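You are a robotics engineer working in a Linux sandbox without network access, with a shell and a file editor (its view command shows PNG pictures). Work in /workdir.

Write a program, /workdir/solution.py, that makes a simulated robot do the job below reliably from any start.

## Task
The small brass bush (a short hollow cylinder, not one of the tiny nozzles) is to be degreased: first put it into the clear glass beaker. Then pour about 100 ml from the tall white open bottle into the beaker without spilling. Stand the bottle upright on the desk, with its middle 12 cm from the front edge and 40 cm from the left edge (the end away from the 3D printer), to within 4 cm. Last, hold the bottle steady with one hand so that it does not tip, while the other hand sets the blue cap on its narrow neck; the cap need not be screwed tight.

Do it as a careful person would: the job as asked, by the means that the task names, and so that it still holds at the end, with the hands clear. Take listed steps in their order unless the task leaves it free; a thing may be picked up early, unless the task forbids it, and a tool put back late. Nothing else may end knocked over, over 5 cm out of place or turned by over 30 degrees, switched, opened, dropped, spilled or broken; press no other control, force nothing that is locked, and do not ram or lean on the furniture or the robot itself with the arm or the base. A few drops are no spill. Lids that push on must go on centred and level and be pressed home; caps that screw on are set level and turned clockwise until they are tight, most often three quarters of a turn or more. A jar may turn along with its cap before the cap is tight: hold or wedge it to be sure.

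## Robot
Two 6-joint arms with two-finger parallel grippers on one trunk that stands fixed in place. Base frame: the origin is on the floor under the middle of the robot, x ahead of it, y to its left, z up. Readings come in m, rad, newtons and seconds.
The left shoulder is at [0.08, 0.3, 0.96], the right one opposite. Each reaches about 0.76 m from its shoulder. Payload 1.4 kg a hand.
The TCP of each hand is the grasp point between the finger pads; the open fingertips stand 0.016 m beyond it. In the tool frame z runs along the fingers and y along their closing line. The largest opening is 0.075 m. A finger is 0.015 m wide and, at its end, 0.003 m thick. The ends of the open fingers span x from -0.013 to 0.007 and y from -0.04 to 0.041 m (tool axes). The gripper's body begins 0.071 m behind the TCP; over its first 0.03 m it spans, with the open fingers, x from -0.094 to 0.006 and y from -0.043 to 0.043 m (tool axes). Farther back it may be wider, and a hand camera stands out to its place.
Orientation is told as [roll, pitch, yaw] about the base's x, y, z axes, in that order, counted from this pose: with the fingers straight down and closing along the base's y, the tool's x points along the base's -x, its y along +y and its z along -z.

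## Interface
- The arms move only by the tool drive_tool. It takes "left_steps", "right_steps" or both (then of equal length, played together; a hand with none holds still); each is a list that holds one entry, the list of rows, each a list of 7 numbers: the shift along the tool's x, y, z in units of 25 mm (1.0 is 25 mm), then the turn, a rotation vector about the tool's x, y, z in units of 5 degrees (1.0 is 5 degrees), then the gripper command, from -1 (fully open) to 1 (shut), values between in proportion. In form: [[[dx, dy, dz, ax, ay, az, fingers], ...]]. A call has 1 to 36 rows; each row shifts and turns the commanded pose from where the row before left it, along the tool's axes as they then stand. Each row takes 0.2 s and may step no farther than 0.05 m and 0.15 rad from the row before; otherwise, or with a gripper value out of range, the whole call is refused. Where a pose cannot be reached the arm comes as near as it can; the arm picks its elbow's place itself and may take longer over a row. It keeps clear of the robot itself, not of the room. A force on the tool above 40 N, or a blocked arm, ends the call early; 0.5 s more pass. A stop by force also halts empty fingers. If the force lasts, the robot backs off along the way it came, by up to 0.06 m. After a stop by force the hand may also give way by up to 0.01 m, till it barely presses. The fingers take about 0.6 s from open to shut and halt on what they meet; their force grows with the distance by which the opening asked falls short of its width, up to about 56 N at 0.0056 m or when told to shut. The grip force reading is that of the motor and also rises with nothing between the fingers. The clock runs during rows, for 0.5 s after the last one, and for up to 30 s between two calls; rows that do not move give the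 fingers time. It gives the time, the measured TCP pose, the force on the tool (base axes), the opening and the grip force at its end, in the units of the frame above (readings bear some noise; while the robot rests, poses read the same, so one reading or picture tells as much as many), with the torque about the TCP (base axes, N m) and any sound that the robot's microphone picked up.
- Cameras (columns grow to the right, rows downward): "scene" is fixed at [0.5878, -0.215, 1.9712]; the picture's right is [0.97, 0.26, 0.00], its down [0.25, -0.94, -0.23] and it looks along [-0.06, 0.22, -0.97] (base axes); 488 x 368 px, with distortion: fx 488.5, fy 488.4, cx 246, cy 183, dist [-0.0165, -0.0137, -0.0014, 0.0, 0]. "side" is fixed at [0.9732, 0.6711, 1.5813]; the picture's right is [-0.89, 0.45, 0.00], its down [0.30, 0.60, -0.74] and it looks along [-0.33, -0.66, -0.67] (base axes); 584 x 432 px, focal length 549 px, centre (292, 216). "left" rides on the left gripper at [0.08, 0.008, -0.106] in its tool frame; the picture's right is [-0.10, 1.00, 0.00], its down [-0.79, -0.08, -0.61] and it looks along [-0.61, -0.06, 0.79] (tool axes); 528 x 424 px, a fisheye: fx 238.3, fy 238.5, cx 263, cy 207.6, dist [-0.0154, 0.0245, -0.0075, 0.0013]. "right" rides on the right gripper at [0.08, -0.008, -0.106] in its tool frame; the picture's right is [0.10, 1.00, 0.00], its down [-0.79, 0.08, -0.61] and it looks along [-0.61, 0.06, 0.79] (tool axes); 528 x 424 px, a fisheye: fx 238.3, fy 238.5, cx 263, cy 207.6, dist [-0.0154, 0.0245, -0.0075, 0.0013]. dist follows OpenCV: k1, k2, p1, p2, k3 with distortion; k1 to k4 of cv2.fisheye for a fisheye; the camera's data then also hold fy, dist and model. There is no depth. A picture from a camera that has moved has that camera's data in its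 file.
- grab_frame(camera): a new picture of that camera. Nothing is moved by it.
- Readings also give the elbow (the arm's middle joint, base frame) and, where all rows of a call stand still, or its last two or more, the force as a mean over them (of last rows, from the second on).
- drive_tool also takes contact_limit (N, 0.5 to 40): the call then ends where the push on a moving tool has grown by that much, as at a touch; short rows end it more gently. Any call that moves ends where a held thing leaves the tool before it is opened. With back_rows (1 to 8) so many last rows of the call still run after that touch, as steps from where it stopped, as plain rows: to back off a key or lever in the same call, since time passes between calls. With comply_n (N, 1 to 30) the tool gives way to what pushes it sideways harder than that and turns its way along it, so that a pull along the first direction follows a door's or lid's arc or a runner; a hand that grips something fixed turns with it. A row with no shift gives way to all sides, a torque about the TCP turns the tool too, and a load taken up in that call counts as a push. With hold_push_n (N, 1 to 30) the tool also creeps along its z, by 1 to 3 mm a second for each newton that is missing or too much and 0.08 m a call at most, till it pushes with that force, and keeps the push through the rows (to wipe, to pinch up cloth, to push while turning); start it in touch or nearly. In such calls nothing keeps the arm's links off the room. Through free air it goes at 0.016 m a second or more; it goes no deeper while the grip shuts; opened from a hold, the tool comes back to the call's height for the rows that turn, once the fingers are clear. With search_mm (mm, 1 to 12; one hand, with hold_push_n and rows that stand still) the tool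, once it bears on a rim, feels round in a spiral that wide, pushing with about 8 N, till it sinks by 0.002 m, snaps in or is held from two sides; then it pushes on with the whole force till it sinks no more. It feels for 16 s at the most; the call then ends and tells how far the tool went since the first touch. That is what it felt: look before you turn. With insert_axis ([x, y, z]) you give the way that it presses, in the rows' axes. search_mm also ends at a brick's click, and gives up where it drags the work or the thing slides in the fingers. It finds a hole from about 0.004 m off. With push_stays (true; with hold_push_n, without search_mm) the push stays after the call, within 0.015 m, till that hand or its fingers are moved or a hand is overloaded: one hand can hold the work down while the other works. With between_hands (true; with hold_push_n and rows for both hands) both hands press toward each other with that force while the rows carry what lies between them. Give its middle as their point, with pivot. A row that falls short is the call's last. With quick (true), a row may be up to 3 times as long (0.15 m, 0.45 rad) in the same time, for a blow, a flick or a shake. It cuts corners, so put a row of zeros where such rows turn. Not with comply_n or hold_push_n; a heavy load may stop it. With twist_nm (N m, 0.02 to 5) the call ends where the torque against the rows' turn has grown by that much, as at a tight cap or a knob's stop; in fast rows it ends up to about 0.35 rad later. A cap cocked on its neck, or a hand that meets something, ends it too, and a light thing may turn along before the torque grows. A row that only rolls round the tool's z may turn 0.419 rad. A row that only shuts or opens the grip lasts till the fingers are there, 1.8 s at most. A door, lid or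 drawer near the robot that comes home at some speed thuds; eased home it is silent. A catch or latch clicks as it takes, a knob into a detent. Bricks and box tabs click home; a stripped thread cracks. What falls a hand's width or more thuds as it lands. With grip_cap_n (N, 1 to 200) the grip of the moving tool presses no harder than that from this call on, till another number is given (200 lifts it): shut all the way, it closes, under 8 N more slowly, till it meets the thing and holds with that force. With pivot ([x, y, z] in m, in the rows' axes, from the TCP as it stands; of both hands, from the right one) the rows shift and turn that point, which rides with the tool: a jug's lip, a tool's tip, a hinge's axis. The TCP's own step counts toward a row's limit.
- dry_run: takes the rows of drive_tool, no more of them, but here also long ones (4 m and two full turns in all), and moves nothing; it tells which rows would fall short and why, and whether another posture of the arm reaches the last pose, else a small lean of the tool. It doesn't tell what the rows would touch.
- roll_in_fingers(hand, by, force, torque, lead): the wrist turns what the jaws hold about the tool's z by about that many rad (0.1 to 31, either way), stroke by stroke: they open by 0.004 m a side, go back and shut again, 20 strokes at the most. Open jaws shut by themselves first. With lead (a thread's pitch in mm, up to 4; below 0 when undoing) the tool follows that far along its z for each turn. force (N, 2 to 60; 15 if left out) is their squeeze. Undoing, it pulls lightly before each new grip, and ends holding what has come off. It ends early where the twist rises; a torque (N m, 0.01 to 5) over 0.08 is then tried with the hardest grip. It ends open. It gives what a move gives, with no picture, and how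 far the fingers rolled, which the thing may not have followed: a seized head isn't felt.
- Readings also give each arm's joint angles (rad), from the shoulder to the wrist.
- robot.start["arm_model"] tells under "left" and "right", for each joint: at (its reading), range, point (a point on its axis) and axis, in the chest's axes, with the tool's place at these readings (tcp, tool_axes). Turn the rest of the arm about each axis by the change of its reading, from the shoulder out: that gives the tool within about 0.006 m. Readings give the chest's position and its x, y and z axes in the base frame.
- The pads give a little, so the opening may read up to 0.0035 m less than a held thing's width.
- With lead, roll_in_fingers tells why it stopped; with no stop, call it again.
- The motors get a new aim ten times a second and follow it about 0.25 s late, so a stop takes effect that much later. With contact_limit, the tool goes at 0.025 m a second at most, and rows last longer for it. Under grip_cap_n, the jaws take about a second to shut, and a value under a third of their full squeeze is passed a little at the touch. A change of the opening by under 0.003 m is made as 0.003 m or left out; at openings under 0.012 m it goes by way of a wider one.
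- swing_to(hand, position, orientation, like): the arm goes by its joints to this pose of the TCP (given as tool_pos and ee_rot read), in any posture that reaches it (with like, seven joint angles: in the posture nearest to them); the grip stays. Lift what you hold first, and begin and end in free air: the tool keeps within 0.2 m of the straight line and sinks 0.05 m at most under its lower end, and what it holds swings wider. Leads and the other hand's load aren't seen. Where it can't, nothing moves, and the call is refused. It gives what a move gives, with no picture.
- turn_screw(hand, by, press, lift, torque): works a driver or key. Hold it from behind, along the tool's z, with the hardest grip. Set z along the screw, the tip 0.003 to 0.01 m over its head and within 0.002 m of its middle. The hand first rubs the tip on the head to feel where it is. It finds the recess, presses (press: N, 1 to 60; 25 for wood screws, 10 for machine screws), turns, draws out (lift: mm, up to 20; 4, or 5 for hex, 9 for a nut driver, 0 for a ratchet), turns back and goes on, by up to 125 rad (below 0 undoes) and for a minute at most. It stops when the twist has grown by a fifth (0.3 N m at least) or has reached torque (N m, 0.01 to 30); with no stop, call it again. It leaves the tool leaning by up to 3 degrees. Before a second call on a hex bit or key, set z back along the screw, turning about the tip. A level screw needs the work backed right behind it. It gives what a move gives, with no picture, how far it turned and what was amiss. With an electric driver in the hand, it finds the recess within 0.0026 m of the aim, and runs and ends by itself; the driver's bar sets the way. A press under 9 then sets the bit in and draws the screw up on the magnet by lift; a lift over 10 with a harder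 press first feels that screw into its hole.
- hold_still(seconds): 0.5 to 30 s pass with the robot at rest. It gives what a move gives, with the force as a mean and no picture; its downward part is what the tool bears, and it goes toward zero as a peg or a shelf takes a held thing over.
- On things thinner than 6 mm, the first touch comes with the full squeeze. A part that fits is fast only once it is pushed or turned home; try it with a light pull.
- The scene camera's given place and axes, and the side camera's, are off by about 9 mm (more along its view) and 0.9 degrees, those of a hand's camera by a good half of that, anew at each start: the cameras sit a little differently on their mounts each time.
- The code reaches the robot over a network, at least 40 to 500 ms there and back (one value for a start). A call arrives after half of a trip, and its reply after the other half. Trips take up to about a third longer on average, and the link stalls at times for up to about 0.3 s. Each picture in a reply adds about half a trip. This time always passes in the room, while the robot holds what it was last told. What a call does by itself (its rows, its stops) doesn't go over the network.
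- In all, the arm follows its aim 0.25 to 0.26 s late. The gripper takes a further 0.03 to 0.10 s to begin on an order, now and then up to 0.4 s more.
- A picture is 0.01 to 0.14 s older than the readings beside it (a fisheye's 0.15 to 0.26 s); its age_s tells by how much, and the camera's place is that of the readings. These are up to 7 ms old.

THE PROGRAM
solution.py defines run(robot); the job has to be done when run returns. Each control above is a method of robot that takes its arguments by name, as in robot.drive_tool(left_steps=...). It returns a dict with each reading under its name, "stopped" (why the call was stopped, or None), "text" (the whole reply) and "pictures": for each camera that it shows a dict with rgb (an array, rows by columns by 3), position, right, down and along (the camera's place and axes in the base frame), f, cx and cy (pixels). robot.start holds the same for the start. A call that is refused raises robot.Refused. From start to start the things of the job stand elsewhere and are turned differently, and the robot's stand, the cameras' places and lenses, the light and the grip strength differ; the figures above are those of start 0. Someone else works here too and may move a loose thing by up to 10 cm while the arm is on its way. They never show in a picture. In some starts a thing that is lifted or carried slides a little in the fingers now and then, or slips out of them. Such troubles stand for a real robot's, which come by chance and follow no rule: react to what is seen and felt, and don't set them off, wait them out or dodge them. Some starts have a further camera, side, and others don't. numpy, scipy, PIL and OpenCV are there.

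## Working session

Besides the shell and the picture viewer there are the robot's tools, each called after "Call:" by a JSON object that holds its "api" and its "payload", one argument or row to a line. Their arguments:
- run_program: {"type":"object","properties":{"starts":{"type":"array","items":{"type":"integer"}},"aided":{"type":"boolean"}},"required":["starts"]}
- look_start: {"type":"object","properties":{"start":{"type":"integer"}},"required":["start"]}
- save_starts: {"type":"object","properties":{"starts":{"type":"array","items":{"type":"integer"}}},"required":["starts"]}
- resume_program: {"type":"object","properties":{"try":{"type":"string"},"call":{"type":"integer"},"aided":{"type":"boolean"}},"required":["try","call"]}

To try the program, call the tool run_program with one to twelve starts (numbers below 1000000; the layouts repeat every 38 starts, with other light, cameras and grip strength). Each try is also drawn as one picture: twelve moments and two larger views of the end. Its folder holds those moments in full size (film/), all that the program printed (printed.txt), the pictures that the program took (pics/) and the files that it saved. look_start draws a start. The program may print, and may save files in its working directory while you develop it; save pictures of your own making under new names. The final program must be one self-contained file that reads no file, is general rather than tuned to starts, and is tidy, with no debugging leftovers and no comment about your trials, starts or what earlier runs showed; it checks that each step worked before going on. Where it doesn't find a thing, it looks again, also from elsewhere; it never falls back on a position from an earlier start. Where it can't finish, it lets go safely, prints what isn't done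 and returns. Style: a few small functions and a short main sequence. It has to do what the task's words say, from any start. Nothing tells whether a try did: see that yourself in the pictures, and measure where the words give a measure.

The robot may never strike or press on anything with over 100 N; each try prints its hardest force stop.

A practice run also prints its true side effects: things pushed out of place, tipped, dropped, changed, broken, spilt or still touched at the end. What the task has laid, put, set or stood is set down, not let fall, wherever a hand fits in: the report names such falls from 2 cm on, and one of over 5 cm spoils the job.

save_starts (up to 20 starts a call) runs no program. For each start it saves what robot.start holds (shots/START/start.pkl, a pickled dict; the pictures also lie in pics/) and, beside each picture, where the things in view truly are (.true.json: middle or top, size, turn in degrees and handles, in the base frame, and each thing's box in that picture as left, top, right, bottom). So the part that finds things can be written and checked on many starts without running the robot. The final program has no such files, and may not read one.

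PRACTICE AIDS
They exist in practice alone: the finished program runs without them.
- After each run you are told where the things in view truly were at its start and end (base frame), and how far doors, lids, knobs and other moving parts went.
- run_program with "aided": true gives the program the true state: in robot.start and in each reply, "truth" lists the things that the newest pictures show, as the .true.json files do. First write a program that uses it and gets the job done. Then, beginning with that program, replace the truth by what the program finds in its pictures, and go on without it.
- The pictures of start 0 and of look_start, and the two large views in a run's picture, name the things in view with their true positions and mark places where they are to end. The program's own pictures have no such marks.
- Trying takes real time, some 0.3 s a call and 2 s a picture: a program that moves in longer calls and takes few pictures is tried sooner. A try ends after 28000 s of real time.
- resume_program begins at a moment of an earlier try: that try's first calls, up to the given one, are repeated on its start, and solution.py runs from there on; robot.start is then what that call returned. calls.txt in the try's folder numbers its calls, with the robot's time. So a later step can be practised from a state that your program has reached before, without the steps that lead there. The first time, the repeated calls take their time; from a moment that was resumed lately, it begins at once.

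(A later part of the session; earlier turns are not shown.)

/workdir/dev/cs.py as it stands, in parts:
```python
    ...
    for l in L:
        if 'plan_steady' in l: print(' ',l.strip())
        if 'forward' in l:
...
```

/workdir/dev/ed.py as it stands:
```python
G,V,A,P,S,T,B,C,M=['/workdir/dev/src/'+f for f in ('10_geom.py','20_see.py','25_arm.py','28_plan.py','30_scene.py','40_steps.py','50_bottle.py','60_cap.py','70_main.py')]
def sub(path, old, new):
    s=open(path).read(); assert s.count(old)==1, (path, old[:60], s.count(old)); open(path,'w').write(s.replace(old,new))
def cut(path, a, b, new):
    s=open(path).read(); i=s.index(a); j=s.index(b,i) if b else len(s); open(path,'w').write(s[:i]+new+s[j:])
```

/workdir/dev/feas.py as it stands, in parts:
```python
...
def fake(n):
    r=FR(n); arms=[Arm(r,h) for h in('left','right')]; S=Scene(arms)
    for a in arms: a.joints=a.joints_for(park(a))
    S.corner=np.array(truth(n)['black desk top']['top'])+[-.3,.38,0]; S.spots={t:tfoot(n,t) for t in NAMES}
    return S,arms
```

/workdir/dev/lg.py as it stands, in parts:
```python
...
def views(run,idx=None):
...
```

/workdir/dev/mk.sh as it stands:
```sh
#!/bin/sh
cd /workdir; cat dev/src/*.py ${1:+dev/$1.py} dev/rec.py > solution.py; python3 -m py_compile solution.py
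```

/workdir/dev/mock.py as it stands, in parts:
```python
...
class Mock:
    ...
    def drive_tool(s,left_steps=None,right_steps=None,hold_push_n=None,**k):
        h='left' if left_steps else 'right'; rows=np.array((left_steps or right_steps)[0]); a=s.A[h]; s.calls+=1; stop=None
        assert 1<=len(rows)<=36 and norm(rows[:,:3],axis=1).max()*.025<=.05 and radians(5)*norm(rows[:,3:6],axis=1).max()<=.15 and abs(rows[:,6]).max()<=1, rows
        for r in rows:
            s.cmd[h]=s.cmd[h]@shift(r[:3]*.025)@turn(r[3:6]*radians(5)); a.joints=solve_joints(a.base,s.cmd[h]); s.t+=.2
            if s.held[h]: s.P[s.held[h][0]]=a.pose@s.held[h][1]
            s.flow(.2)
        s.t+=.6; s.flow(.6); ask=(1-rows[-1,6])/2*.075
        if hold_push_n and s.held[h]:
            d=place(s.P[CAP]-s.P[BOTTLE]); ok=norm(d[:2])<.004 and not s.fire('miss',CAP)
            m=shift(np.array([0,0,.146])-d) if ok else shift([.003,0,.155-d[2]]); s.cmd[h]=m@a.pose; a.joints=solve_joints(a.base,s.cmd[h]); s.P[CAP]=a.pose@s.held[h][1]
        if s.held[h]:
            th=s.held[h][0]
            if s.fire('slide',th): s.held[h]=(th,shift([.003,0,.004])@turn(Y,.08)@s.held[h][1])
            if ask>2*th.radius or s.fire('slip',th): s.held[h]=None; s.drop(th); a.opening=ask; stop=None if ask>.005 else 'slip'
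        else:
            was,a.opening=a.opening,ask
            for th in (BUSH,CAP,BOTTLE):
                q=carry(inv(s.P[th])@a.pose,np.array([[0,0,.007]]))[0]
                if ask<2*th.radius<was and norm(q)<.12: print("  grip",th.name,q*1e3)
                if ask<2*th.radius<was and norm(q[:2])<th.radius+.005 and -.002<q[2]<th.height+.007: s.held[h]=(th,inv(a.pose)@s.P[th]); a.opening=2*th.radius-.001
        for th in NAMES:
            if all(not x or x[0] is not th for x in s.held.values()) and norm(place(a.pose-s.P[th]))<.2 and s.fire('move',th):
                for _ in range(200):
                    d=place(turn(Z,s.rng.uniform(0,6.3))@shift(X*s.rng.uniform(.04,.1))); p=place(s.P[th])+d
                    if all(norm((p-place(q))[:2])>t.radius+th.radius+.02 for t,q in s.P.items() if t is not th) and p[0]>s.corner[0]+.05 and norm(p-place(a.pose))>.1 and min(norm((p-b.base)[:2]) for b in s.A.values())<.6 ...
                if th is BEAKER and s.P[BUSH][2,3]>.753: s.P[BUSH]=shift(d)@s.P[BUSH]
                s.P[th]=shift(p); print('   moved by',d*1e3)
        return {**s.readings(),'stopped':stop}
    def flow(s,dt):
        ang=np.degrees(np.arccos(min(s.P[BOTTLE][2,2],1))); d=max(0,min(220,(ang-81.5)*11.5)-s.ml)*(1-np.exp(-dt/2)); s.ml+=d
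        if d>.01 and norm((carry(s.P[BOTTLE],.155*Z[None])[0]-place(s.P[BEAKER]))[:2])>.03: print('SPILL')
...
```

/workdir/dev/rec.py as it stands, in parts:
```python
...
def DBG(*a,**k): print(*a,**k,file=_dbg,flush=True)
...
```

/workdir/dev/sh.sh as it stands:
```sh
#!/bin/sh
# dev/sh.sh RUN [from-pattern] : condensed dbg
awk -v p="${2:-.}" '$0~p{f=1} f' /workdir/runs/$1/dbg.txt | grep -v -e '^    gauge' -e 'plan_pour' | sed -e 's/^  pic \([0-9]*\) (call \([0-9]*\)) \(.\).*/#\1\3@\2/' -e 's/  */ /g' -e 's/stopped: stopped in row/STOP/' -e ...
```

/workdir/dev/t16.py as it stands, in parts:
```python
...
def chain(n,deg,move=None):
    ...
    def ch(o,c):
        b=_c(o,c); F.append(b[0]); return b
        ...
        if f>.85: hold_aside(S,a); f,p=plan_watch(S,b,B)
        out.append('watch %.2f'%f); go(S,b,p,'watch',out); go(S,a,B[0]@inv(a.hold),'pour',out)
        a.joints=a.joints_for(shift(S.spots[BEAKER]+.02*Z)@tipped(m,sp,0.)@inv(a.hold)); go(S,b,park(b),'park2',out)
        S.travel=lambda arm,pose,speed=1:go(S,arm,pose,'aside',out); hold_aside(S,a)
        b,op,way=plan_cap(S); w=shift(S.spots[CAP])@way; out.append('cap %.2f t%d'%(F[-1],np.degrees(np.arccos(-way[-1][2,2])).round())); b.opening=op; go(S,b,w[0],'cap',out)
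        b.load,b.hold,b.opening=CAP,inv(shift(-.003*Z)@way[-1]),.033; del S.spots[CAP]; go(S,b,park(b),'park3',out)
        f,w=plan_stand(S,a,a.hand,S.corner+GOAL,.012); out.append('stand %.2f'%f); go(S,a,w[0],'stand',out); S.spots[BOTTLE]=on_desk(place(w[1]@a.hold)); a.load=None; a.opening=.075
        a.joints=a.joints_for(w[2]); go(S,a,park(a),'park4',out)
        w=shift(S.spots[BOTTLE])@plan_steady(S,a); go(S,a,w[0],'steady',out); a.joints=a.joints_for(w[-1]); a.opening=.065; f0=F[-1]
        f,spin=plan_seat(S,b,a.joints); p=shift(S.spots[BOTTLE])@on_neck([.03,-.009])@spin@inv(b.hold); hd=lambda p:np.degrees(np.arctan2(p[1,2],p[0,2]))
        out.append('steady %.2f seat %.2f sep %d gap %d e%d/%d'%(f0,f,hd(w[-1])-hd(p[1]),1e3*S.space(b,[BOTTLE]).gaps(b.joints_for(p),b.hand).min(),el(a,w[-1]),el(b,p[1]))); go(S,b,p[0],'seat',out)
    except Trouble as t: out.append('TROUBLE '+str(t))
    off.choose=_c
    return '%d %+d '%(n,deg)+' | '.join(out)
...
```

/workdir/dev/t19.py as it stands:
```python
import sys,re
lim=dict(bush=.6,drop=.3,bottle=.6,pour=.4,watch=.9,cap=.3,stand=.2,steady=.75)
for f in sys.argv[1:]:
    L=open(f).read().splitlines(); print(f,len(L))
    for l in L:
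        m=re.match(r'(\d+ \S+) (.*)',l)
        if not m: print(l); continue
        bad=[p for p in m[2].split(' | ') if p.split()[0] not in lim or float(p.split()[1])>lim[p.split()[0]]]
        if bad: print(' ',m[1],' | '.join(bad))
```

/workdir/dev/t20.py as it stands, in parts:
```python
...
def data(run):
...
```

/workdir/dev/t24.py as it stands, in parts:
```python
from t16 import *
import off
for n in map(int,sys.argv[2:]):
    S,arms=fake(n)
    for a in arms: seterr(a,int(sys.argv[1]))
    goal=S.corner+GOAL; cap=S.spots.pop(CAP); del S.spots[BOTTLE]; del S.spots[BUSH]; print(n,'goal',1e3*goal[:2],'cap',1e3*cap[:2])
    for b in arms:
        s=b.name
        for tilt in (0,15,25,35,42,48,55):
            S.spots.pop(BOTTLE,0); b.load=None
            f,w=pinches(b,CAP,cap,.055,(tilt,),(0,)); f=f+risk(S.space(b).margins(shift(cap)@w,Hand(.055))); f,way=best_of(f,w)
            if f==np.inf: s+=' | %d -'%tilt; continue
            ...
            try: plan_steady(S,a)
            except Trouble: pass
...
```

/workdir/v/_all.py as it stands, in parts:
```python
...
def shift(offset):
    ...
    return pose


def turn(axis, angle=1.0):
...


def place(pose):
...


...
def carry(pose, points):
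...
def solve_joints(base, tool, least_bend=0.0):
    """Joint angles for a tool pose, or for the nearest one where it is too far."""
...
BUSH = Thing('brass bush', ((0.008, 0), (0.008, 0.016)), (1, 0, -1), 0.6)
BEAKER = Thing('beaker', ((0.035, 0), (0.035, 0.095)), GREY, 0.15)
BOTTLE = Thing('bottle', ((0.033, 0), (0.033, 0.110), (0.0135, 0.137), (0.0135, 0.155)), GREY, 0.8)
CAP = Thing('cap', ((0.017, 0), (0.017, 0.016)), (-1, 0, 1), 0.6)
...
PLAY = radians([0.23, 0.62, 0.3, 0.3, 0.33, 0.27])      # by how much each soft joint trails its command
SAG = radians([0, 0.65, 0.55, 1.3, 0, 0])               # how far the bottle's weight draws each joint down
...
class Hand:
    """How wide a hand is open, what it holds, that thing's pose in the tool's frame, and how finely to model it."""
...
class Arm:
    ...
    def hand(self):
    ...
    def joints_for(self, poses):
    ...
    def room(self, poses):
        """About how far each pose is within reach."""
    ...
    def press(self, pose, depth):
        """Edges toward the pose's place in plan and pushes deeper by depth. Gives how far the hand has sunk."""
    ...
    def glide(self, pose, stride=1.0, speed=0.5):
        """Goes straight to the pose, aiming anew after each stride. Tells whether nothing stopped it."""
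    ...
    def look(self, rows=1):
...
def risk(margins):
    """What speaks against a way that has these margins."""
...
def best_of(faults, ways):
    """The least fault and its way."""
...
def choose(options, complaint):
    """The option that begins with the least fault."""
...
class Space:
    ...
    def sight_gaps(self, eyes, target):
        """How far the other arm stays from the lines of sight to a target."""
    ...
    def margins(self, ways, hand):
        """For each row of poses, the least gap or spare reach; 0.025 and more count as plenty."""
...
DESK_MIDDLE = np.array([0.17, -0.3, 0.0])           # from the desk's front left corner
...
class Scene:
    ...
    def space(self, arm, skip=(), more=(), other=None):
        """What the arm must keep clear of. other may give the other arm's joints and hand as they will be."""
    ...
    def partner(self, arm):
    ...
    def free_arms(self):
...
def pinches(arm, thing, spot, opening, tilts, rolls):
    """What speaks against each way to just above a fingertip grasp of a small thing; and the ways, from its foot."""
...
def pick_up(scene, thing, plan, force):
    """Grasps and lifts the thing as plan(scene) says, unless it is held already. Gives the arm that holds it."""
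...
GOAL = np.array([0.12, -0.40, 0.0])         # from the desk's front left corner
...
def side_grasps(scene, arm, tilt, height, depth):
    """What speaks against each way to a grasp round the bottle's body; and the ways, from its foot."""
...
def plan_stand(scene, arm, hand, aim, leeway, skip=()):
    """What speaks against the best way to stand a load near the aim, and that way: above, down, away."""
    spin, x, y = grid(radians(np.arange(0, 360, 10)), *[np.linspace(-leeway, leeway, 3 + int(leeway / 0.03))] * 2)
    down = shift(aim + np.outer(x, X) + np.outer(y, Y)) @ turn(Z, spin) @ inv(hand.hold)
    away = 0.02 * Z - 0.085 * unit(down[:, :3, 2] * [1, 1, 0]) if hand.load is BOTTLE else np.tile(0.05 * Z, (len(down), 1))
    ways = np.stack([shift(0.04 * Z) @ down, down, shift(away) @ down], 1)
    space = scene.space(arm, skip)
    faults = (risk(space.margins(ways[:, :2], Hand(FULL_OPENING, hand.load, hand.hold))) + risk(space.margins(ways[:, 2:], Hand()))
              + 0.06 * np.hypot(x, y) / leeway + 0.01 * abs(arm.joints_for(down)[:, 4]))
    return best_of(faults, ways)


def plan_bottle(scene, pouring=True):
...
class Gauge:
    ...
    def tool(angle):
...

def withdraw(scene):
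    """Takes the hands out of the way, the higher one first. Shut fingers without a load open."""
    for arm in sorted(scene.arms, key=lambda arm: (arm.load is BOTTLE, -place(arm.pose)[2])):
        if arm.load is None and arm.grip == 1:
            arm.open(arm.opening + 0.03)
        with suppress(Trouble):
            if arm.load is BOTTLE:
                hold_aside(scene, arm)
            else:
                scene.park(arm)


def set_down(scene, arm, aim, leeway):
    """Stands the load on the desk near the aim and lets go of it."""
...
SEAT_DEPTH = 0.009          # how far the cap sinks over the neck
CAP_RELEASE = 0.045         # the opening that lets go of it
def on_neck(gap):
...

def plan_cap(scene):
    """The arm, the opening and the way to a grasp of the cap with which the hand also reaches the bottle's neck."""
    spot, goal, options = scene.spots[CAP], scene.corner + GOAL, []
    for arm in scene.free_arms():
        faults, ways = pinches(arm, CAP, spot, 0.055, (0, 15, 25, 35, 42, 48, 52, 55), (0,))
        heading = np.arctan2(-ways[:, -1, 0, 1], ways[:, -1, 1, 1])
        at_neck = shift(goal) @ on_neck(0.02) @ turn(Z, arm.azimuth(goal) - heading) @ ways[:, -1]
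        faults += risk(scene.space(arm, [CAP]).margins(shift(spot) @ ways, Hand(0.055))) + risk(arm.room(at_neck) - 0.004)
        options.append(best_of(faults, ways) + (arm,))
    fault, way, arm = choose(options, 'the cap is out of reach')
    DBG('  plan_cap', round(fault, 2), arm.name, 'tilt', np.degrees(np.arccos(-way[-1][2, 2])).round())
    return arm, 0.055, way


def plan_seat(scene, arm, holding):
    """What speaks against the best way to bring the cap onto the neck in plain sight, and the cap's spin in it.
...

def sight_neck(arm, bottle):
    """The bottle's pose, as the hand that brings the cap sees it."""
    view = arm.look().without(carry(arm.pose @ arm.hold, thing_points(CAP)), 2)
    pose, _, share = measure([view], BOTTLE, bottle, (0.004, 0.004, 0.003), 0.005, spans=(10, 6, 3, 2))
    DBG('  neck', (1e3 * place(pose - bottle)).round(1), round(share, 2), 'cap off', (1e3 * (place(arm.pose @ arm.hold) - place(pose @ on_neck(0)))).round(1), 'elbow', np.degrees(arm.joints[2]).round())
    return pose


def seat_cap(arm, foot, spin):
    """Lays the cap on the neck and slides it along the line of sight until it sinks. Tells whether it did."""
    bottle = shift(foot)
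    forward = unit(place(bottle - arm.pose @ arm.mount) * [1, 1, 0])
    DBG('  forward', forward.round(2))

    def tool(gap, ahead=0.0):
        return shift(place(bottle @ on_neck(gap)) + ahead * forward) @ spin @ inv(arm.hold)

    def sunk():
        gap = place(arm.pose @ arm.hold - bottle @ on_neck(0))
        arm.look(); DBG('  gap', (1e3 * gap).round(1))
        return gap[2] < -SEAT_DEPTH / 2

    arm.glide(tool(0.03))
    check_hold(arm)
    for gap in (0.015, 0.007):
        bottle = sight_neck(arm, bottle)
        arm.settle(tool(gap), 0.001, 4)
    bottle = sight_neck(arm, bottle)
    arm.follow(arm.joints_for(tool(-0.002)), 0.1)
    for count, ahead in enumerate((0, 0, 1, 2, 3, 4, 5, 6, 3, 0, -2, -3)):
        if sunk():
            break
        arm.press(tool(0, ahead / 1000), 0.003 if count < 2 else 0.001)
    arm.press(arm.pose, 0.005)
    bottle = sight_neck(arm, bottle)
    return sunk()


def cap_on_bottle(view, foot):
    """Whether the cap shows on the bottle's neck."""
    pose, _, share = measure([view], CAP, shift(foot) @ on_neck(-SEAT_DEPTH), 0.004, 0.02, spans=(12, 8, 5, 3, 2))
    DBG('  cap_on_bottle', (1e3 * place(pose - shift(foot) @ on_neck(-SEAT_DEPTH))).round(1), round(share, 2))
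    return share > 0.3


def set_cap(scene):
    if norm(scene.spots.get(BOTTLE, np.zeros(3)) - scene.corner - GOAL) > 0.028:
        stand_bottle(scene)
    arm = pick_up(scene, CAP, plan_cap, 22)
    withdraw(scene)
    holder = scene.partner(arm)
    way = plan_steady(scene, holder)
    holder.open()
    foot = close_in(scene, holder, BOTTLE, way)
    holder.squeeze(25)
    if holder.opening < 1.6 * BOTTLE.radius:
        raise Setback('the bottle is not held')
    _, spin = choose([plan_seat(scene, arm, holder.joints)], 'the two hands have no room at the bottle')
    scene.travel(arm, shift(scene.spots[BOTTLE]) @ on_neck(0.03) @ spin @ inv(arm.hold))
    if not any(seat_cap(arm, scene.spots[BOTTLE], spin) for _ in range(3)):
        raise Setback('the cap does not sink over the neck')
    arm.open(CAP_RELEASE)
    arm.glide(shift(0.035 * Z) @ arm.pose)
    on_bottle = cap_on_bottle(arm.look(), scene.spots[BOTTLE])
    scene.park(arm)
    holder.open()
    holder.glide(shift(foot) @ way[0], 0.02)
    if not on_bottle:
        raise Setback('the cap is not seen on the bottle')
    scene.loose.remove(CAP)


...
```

```bash
cd /workdir && python3 - <<'E'
import sys; sys.path.insert(0,'dev')
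from ed import *
sub(C,'''        faults += risk(scene.space(arm, [CAP]).margins(shift(spot) @ ways, Hand(0.055))) + risk(arm.room(at_neck) - 0.004)
''','''        faults += risk(scene.space(arm, [CAP]).margins(shift(spot) @ ways, Hand(0.055))) + risk(arm.room(at_neck) - 0.004)
        faults += 1.5 * (-ways[:, -1, 2, 2] - 0.57)      # a flat hand leaves more room for the other one
''')
m='/workdir/dev/mock.py'
sub(m,"a.joints=solve_joints(a.base,s.cmd[h]); s.t+=.2\n","s.move(h); s.t+=.2\n")
cut(m,"        if hold_push_n and s.held[h]:","        if s.held[h]:\n            th=","")
sub(m,"    def flow(s,dt):",'''    def move(s,h):
        a=s.A[h]; th=s.held[h] and s.held[h][0]; c=solve_joints(a.base,s.cmd[h])+SAG*(th is BOTTLE)*.9
        if not hasattr(a,'pl'): a.pl=PLAY*s.rng.uniform(.7,1.3,6); a.free=a.joints; a.inside=False
        a.free=a.joints=a.free.clip(c-a.pl,c+a.pl); p=a.pose
        low=carry(p,np.array([[.006,a.opening/2+.002,.016],[.006,-a.opening/2-.002,.016]]))[:,2].min(); up=max(.75-low,0)*Z
        if th:
            f=place(p@s.held[h][1]); up=max(up[2],.75-f[2])*Z; d=f-place(s.P[BOTTLE])
            if th is CAP and norm(d[:2])<.03 and d[2]<.155:
                a.inside|=norm(d[:2]+s.bias)<.002
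                up=(max(.146-d[2],0)*Z-d*[1,1,0]) if a.inside else (.155-d[2])*np.array([.3,0,1])
            else: a.inside=False
        if up.any(): a.joints=solve_joints(a.base,shift(up)@p)
    bias=np.array([0,.002])
    def flow(s,dt):''')
E
sh dev/mk.sh; (python3 dev/mock.py 30 2>&1| tail -5;  python3 dev/mock.py 26 2>&1| tail -5) > v/o2.txt & python3 dev/mock.py 3 slip:bush:6 move:cap:2 2>&1| tail -12; wait; cat v/o2.txt; sh dev/sh.sh mock_start3 | tail -22 | cut -c1-200
```

```text
  grip brass bush [-6.381 2.252 10.45]
  EVENT ['move', 'cap', '2'] call 55
   moved by [-63.83 41.16 0]
  EVENT ['slip', 'bush', '6'] call 56
  [call 74 drive_tool stopped: slip]
Setback: the brass bush does not stay in the fingers.
  grip bottle [4.258 6.67 80.37]
Poured about 96 ml.
  grip cap [-5.833 3.942 10.39]
  grip bottle [-0.4557 0.2296 100.2]
The job is done.
mock 3 calls 221 pics 69 cpu 58 | bush in True ml 93 goal off 4 seated True held [None, None]
Setback: the cap does not sink over the neck.
  grip bottle [-0.2265 -2.726 94.5]
Setback: the cap does not sink over the neck.
Stopped: the cap does not sink over the neck. Not done: set the cap on the bottle.
mock 30 calls 1132 pics 453 cpu 263 | bush in True ml 93 goal off 33 seated False held [None, None]
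  grip brass bush [41 -106 6.321]
  grip cap [-6.387 -0.7522 10.32]
  grip bottle [-0.2276 -0.2335 87.3]
The job is done.
mock 26 calls 207 pics 63 cpu 49 | bush in True ml 94 goal off 5 seated True held [None, None]
#57l@245  neck [-0 -0.2 0.1] 0.69 cap off [0.8 -0.4 14.9] elbow 49.0
 true cap est-true [-0.3 1.4 0] tilt 0 cap-neck [-0.1 -0.8 6.5] 0
#58l@250  neck [-0 0.3 0] 0.7 cap off [-0.1 -0.1 6.3] elbow 51.0
 true cap est-true [-0.3 1.4 0] tilt 0 cap-neck [-0 0 -1.8] 0
#59l@253  gap [-0 0.7 -2]
 true cap est-true [-0.3 1.4 0] tilt 0 cap-neck [-0 0 -1.8] 0
#60l@256  gap [-0 0.7 -2]
 true cap est-true [-0.3 1.4 0] tilt 0 cap-neck [-0 0 -1.8] 0
#61l@259  gap [-0 0.7 -2]
 true cap est-true [-0.3 1.3 0] tilt 0 cap-neck [-0.1 0 -1.3] 0
#62l@262  gap [-0 0.7 -1.5]
 true cap est-true [-0.3 1.4 0] tilt 0 cap-neck [-0 0 -2.3] 0
#63l@265  gap [-0 0.7 -2.5]
 true cap est-true [-0.3 1.4 0] tilt 0 cap-neck [0 -0 -3.4] 0
#64l@268  gap [-0 0.7 -3.5]
 true cap est-true [-0.3 1.4 0] tilt 0 cap-neck [-0 -0 -4.5] 0
#65l@271  gap [-0 0.7 -4.7]
 true cap est-true [-0.3 1.4 0] tilt 0 cap-neck [-0 -0 -6.2] 0
#66l@274  neck [0 -0.3 -0.1] 0.65 cap off [-0.1 0.9 -6.3] elbow 54.0
 true cap est-true [-0.3 1.4 0] tilt 0 cap-neck [-0 -0 -6.2] 0
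#67l@276  gap [-0.1 0.9 -6.3]
#68l@280  cap_on_bottle [-0.6 1.7 0.1] 0.97
```

```bash
cd /workdir && sh dev/sh.sh mock_start30 | grep -v "true cap" | sed -n '/corner/,$p' | head -60 | cut -c1-170; python3 - <<'E'
import sys; sys.path.insert(0,'/workdir/dev')
from t20 import *
np.set_printoptions(formatter={'float':lambda x:'%5.2f'%x},linewidth=220)
D=data('mock_start3')
for d in D:
    if 248<=d['i']<=272 and norm(d['Q'][-1]-d['Q'][0])>1e-6: print(d['i'],'dcmd',np.degrees(d['Q'][-1]-d['Q'][0]),'dq',np.degrees(d['q']-d['q0']),'lead',np.degrees(d['Q'][-1]-d['q']))
E
```

```text
 corner [0.398 0.351 0.75] [0.399 0.349 0.75]
 true bottle est-true [-0.4 1.8 -1.2] tilt 0
#50l@205  hold [-0.1 0 0.1] [-0 0 0] 0.51
 above [-0.2 -0.5 5.4]
 land [-0 -0.3 -4.5] elbow 109.0
 land [0 -0 -6.2]
 down [0 -0 -1.2]
 opened [0 -0 -1.2]
 plan_steady 0.13 [-87 85] 0.097
#51l@223  watch bottle 0.58 0.82 [0.5 0.2 -0.7]
#52l@225  glance bottle 0.58 0.82 [0 0.2 -0.4] elbow 103.0
 at [-0 -0.4 0.1]
#53l@230  glance bottle 0.52 0.92 [0.1 0.3 -0.2] elbow 99.0
 at [0 -0.5 0.5]
 forward [-0.08 1 -0]
#54r@239  hold [0.3 -0 0.2] [-0 0.1 0] 0.28
#55r@241  neck [0.8 -2.5 -0.3] 0.66 cap off [-1.1 2.8 28.9] elbow 56.0
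#56r@244  neck [0.1 -0.2 0.1] 0.7 cap off [-0.1 -0.1 14.6] elbow 60.0
#57r@247  neck [0.1 0.2 -0] 0.73 cap off [-0.1 -0.2 7.6] elbow 61.0
#58r@250  gap [0.6 -0.2 -0.1]
#59r@253  gap [1.3 -0.4 -0.1]
#60r@256  gap [1.7 -0.8 -0.1]
#61r@259  gap [1.7 -1.1 -0.1]
#62r@262  gap [-0.4 2.2 -0.2]
#63r@265  gap [-0.4 3.4 -0.2]
#64r@268  gap [-0.4 4.3 -0.2]
#65r@271  gap [-0.2 5 -0.1]
#66r@274  gap [-0.3 6 -0.1]
#67r@277  gap [-1.1 5.6 -0.1]
#68r@280  gap [1 0.3 -0.1]
#69r@283  gap [0.5 -2.7 -0.1]
#70r@287  neck [0 0.1 -0.1] 0.66 cap off [-0.1 -3.5 -0] elbow 63.0
#71r@289  gap [-0.1 -3.5 -0]
 forward [-0.09 1 -0]
#72r@292  hold [0 0 -0] [0 0.1 -0] 0.28
#73r@294  neck [0.8 -2.4 -0.4] 0.61 cap off [-0.7 3 40.9] elbow 57.0
#74r@299  neck [0.2 -0.3 0.2] 0.71 cap off [-0.1 -0 14.5] elbow 60.0
#75r@302  neck [-0 0.3 -0] 0.74 cap off [-0.2 -0.1 7.7] elbow 61.0
#76r@305  gap [0.6 -0.1 -0.1]
#77r@308  gap [1.3 -0.3 -0.1]
#78r@311  gap [1.8 -0.8 -0.1]
#79r@314  gap [1.4 -1.1 -0.1]
#80r@317  gap [-0.3 2.2 -0.2]
#81r@320  gap [-0.4 3.4 -0.2]
#82r@323  gap [-0.4 4.3 -0.1]
#83r@326  gap [-0.2 4.9 -0.1]
#84r@329  gap [-0.3 5.9 -0.1]
#85r@332  gap [-1.3 5.6 -0.1]
#86r@335  gap [1.1 0.4 -0.1]
#87r@338  gap [1.5 -2.4 -0.1]
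#88r@342  neck [0.1 0.1 -0.1] 0.66 cap off [-1.1 -3.9 -0] elbow 62.0
#89r@344  gap [-1.1 -3.9 -0]
 forward [-0.08 1 -0]
#90r@347  hold [0 -0 0] [-0 0 0] 0.28
#91r@349  neck [0.8 -2.2 -0.5] 0.6 cap off [-0.6 2.9 41.1] elbow 57.0
#92r@354  neck [0.1 -0.2 0.2] 0.71 cap off [-0.2 0 14.6] elbow 60.0
#93r@357  neck [0.1 0.2 0] 0.74 cap off [-0.1 -0 7.7] elbow 62.0
#94r@360  gap [0.6 -0.1 -0.1]
#95r@363  gap [1.3 -0.3 -0.1]
#96r@366  gap [1.8 -0.8 -0.1]
248 dcmd [-0.01  0.00 -0.12  0.41 -0.02 -0.01] dq [ 0.00 -0.00  0.00  0.38  0.00  0.00] lead [ 0.27 -1.17 -0.37  0.75  0.37  0.51]
251 dcmd [ 0.01 -0.05  2.67 -3.07 -0.00  0.01] dq [ 0.08 -0.50  2.97 -2.77  0.05  0.08] lead [ 0.20 -0.71 -0.66  0.44  0.32  0.44]
254 dcmd [-0.07  0.49 -0.34  0.08 -0.05 -0.06] dq [ 0.00  0.00  0.00  0.00  0.00  0.00] lead [ 0.14 -0.21 -1.00  0.52  0.27  0.38]
257 dcmd [-0.07  0.49 -0.34  0.08 -0.05 -0.06] dq [ 0.00  0.00  0.00  0.00  0.00  0.00] lead [ 0.07  0.28 -1.34  0.61  0.21  0.31]
260 dcmd [-0.15  0.66 -1.09  0.62 -0.11 -0.15] dq [ 0.00 -0.37  0.72 -0.65  0.00 -0.00] lead [-0.09  1.31 -3.15  1.88  0.10  0.17]
263 dcmd [-0.24  1.22 -2.24  1.46 -0.16 -0.23] dq [ 0.03  0.70 -1.29  1.17  0.14  0.21] lead [-0.36  1.83 -4.10  2.17 -0.20 -0.28]
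266 dcmd [-0.36  0.72 -1.10  0.19 -0.36 -0.53] dq [-0.01  0.05  0.12 -0.15 -0.09 -0.20] lead [-0.70  2.50 -5.31  2.51 -0.48 -0.60]
269 dcmd [-0.43  0.88 -1.35  0.23 -0.33 -0.41] dq [-0.02 -0.01  0.26 -0.27 -0.06 -0.02] lead [-1.11  3.39 -6.93  3.00 -0.74 -1.00]
272 dcmd [ 0.00  0.08  0.99 -1.07 -0.00  0.00] dq [ 0.00 -0.07  0.56 -0.57  0.00 -0.00] lead [-1.11  3.54 -6.50  2.50 -0.74 -1.00]
```

```bash
cd /workdir && python3 - <<'E'
import sys; sys.path.insert(0,'dev')
from ed import *
cut(C,"    def sunk():","    arm.glide(tool(0.03))",'''    def depth():
        gap = place(arm.pose @ arm.hold - bottle @ on_neck(0))
        arm.look(); DBG('  gap', (1e3 * gap).round(1))
        return -gap[2]

''')
cut(C,"        if sunk():","def cap_on_bottle(",'''        if depth() > SEAT_DEPTH / 3:
            break
        arm.press(tool(0, ahead / 1000), 0.003 if count < 2 else 0.001)
    for _ in range(3):
        if not SEAT_DEPTH / 3 < depth() < SEAT_DEPTH:
            break
        arm.press(arm.pose, 0.003)
    bottle = sight_neck(arm, bottle)
    return depth() > SEAT_DEPTH / 2


''')
sub('/workdir/dev/mock.py',"bias=np.array([0,.002])","bias=np.array([0,.0005])")
sub('/workdir/dev/cs.py',"'plan_steady' in l","'plan_steady' in l or 'plan_cap' in l")
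E
sh dev/mk.sh; (python3 dev/mock.py 30 2>&1| tail -3) > v/o2.txt & python3 dev/mock.py 13 move:beaker:3 slide:cap:3 2>&1| tail -8; wait; cat v/o2.txt
```

```text
Setback: the beaker is not where it was.
  grip bottle [-0.04967 8.671 78.77]
Poured about 97 ml.
  grip brass bush [80.12 -48.48 6.288]
  grip cap [-2.165 4.653 10.29]
  EVENT ['slide', 'cap', '3'] call 152
Stopped: the two hands have no room at the bottle. Not done: set the cap on the bottle.
mock 13 calls 182 pics 55 cpu 43 | bush in True ml 91 goal off 1 seated False held [None, None]
  grip bottle [-0.1116 -0.7239 94.99]
The job is done.
mock 30 calls 213 pics 66 cpu 46 | bush in True ml 93 goal off 6 seated True held [None, None]
```

```bash
cd /workdir && sh dev/sh.sh mock_start13 | grep -v "true cap" | tail -22 | cut -c1-170; python3 dev/t24.py 0 13
```

```text
#52l@197  glance cap 1.0 1.0 [-0.3 0.8 0.9] elbow 85.0
 at [0.1 -0.2 -0]
 land [0.1 -0.2 -3.7] elbow 86.0
 land [-0.1 -0.1 -3.7]
 landed [-0.1 -0.1 -3.7]
 grasped 0.033
 aside -0.13 0.38 0.32 0.04 [-3 -8 167 -43 2 1]
 corner [0.247 0.351 0.75] [0.249 0.349 0.75]
 true bottle est-true [-0.9 -2.6 0.6] tilt 0
#53r@210  hold [-0 -0 -0] [-0 0 0] 0.45
 above [-0.3 0 4.4]
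 land [-0.3 0 -3.6] elbow 147.0
 land [-0.1 -0 -3.6]
 down [-0.1 -0 1.4]
 opened [-0.1 -0 1.4]
TROUBLE the two hands have no room at the bottle
#54l@226  hold [4.9 0.2 1.9] [-0.1 0.5 0] 0.36
 above [0.2 -0 5]
 land [0.1 -0.1 -2.4] elbow 80.0
 land [-0 0 -2.4]
 down [-0 0 2.6]
 opened [-0 0 2.6]
13 goal [370.0 -50.0] cap [429.0  30.0]
   left | 0 grasp 0.03 steady 1.45 | 15 grasp 0.02 steady inf | 25 grasp 0.02 steady 0.68 | 35 grasp 0.02 steady 0.39 | 42 grasp 0.02 steady 0.39 | 48 grasp 0.03 steady 0.39 | 55 grasp 0.24 steady 0.37
   right | 0 grasp 0.05 steady 0.99 | 15 grasp 0.02 steady 2.07 | 25 grasp 0.02 steady 0.51 | 35 grasp 0.02 steady 0.26 | 42 grasp 0.02 steady 0.26 | 48 grasp 0.03 steady 0.26 | 55 grasp 0.22 steady 0.24
```

```bash
cd /workdir && grep plan_cap runs/mock_start13/dbg.txt; cat dev/feas.py | head -20 | cut -c1-200; cat > dev/t25.py <<'E'
from t16 import *
S,arms=fake(13); b,a=arms
cap=S.spots[CAP]; del S.spots[BOTTLE]; del S.spots[BUSH]
S.spots[BEAKER]=np.array(eval(sys.argv[1]))
f,w=pinches(b,CAP,cap,.055,(48,),(0,)); way=w[f.argmin()]; del S.spots[CAP]
b.load,b.hold,b.opening=CAP,inv(shift(-.003*Z)@way[-1]),.033; spot=S.spots[BOTTLE]=S.corner+GOAL
np.set_printoptions(formatter={'float':lambda x:'%4.1f'%x},linewidth=220)
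print(np.arange(-90,91,10))
for tilt,height in ((75, 0.083), (80, 0.091), (85, 0.097), (85, 0.104), (90, 0.104), (90, 0.109)):
    F,W=side_grasps(S,a,tilt,height,-.005); print(tilt,height,F,np.array([plan_seat(S,b,a.joints_for(shift(spot)@x[-1]))[0] for f,x in zip(F,W) if f<2]))
E
python3 - <<'E'
import sys; sys.path.insert(0,'/workdir/dev')
from lg import *
print(views('mock_start13',[54])[0].state['spots'])
E
```

```text
  plan_cap 0.75 left tilt 15.0
from off import *
class FR:
    def __init__(s,n): s.start=pickle.load(open(f'shots/{n}/start.pkl','rb'))
def park(arm): return shift([.27,.33*arm.side,1.03])@pointing(0,radians(12))
def fake(n):
    r=FR(n); arms=[Arm(r,h) for h in('left','right')]; S=Scene(arms)
    for a in arms: a.joints=a.joints_for(park(a))
    S.corner=np.array(truth(n)['black desk top']['top'])+[-.3,.38,0]; S.spots={t:tfoot(n,t) for t in NAMES}
    return S,arms
{'beaker': array([  0.4,   0.1,   0.8]), 'bottle': array([  0.4,  -0.1,   0.8])}
```

```bash
cd /workdir && python3 - <<'E'
import sys; sys.path.insert(0,'dev')
from ed import *
cut(C,"def plan_cap(","def sight_neck(",'''def plan_seat(scene, arm, hold, steadying):
    """What speaks against the best way to bring the cap onto the neck in plain sight, and the cap's spin in it.

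    steadying gives the joint angles of the other arm.
    """
    spot, spins = scene.spots[BOTTLE], turn(Z, radians(np.arange(0, 360, 6)))
    ways = shift(spot) @ on_neck([0.025, -SEAT_DEPTH]) @ spins[:, None] @ inv(hold)
    space = scene.space(arm, [BOTTLE], other=(steadying, Hand(2 * BOTTLE.radius, spacing=0.008)))
    sight = space.sight_gaps(place(ways[:, 1] @ arm.mount), spot + 0.135 * Z)
    faults = (risk(space.margins(ways, Hand(CAP_RELEASE, CAP, hold, 0.012))) + np.exp(-sight.clip(0) / 0.012)
              + 0.02 * abs(arm.joints_for(ways[:, 0])[:, 4]))
    return best_of(faults, spins)


def plan_steady(scene, arm, hold):
    """What speaks against the other hand's best grasp of the bottle while this arm brings the cap; and the way to it."""
    holder, best = scene.partner(arm), (np.inf, None)
    for tilt, height in ((85, 0.104), (90, 0.109), (85, 0.097), (90, 0.104), (80, 0.091), (75, 0.083)):
        for fault, way in zip(*side_grasps(scene, holder, tilt, height, -0.005)):
            if fault < min(best[0], 0.7):
                fault += plan_seat(scene, arm, hold, holder.joints_for(shift(scene.spots[BOTTLE]) @ way[-1]))[0]
                best = (fault, way) if fault < best[0] else best
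    DBG('  plan_steady', round(best[0], 2), best[1] is not None and (np.degrees([np.arctan2(best[1][-1][1, 2], best[1][-1][0, 2]), np.arccos(-best[1][-1][2, 2])]).round(), best[1][-1][2, 3].round(3)))
    return best


def plan_cap(scene):
    """The arm, the opening and the way to a grasp of the cap that also serves for setting it on. Flat grasps serve best."""
    spot, later, options = scene.spots[CAP], copy(scene), []
    later.spots = {BEAKER: scene.spots[BEAKER], BOTTLE: scene.corner + GOAL}
    for tilts in ((48,), (53,), (35, 42), (0, 15, 25)):
        for arm in scene.free_arms():
            faults, ways = pinches(arm, CAP, spot, 0.055, tilts, (0,))
            fault, way = best_of(faults + risk(scene.space(arm, [CAP]).margins(shift(spot) @ ways, Hand(0.055))), ways)
            if fault < np.inf:
                options.append((fault + min(plan_steady(later, arm, inv(way[-1]))[0], 1.5), arm, 0.055, way))
                DBG('  plan_cap', round(fault, 2), arm.name, 'tilt', np.degrees(np.arccos(-way[-1][2, 2])).round())
        if any(option[0] < 0.6 for option in options):
            break
    return choose(options, 'the cap is out of reach')[1:]


''')
sub(C,'''    arm = pick_up(scene, CAP, plan_cap, 22)
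    withdraw(scene)
    holder = scene.partner(arm)
    way = plan_steady(scene, holder)
''','''    withdraw(scene)
    arm = scene.holder(CAP)
    if arm and plan_steady(scene, arm, arm.hold)[0] > 1.1:      # a fresh grasp, by either hand, may leave more room
        set_down(scene, arm, scene.corner + DESK_MIDDLE, 0.12)
        withdraw(scene)
    arm = pick_up(scene, CAP, plan_cap, 22)
    withdraw(scene)
    holder = scene.partner(arm)
    _, way = choose([plan_steady(scene, arm, arm.hold)], 'the two hands have no room at the bottle')
''')
sub(C,"plan_seat(scene, arm, holder.joints)]","plan_seat(scene, arm, arm.hold, holder.joints)]")
sub(B,'''              + 0.06 * np.hypot(x, y) / leeway + 0.01 * abs(arm.joints_for(down)[:, 4]))
''','''              + 0.06 * np.hypot(x, y) / leeway + 0.01 * abs(arm.joints_for(down)[:, 4]))
    for thing in scene.spots.keys() - skip:
        faults += np.exp(-norm(place(down @ hand.hold) - scene.spots[thing], axis=-1) / 0.05)
''')
t='/workdir/dev/t16.py'
sub(t,"w=shift(S.spots[BOTTLE])@plan_steady(S,a);","w=shift(S.spots[BOTTLE])@ch([plan_steady(S,b,b.hold)],'steady')[1];")
sub(t,"plan_seat(S,b,a.joints)","plan_seat(S,b,b.hold,a.joints)")
sub('/workdir/dev/t19.py',"cap=.3","cap=.8")
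E
sh dev/mk.sh; (python3 dev/mock.py 0 2>&1| tail -3; grep -E "plan_(cap|steady)" runs/mock_start0/dbg.txt) > v/o2.txt & python3 dev/mock.py 13 move:beaker:3 slide:cap:3 2>&1| tail -6; grep -E "plan_(cap|steady)" runs/mock_start13/dbg.txt; wait; cat v/o2.txt
```

```text
  grip cap [-1.739 3.707 9.049]
  EVENT ['slide', 'cap', '3'] call 151
  grip cap [-6.659 2.429 10.56]
  grip bottle [-0.1647 -0.05591 87.61]
The job is done.
mock 13 calls 250 pics 73 cpu 56 | bush in True ml 91 goal off 2 seated True held [None, None]
  plan_steady 1.3 (array([79, 80]), np.float64(0.091))
  plan_cap 0.03 left tilt 0.0
  plan_steady 1.28 (array([79, 80]), np.float64(0.091))
  plan_steady 0.39 (array([79, 80]), np.float64(0.091))
  plan_cap 0.03 left tilt 48.0
  plan_steady inf False
  plan_cap 0.03 right tilt 48.0
  plan_steady 0.4 (array([79, 80]), np.float64(0.091))
  grip bottle [-0.324 -0.08694 101.8]
The job is done.
mock 0 calls 200 pics 66 cpu 51 | bush in True ml 95 goal off 4 seated True held [None, None]
  plan_steady 0.93 (array([71, 90]), np.float64(0.109))
  plan_cap 0.03 left tilt 48.0
  plan_steady 0.54 (array([71, 85]), np.float64(0.104))
  plan_cap 0.14 left tilt 53.0
  plan_steady inf False
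  plan_cap 0.02 left tilt 35.0
  plan_steady inf False
  plan_cap 0.81 left tilt 25.0
  plan_steady 0.55 (array([72, 85]), np.float64(0.104))
  plan_steady 0.55 (array([72, 85]), np.float64(0.104))
```

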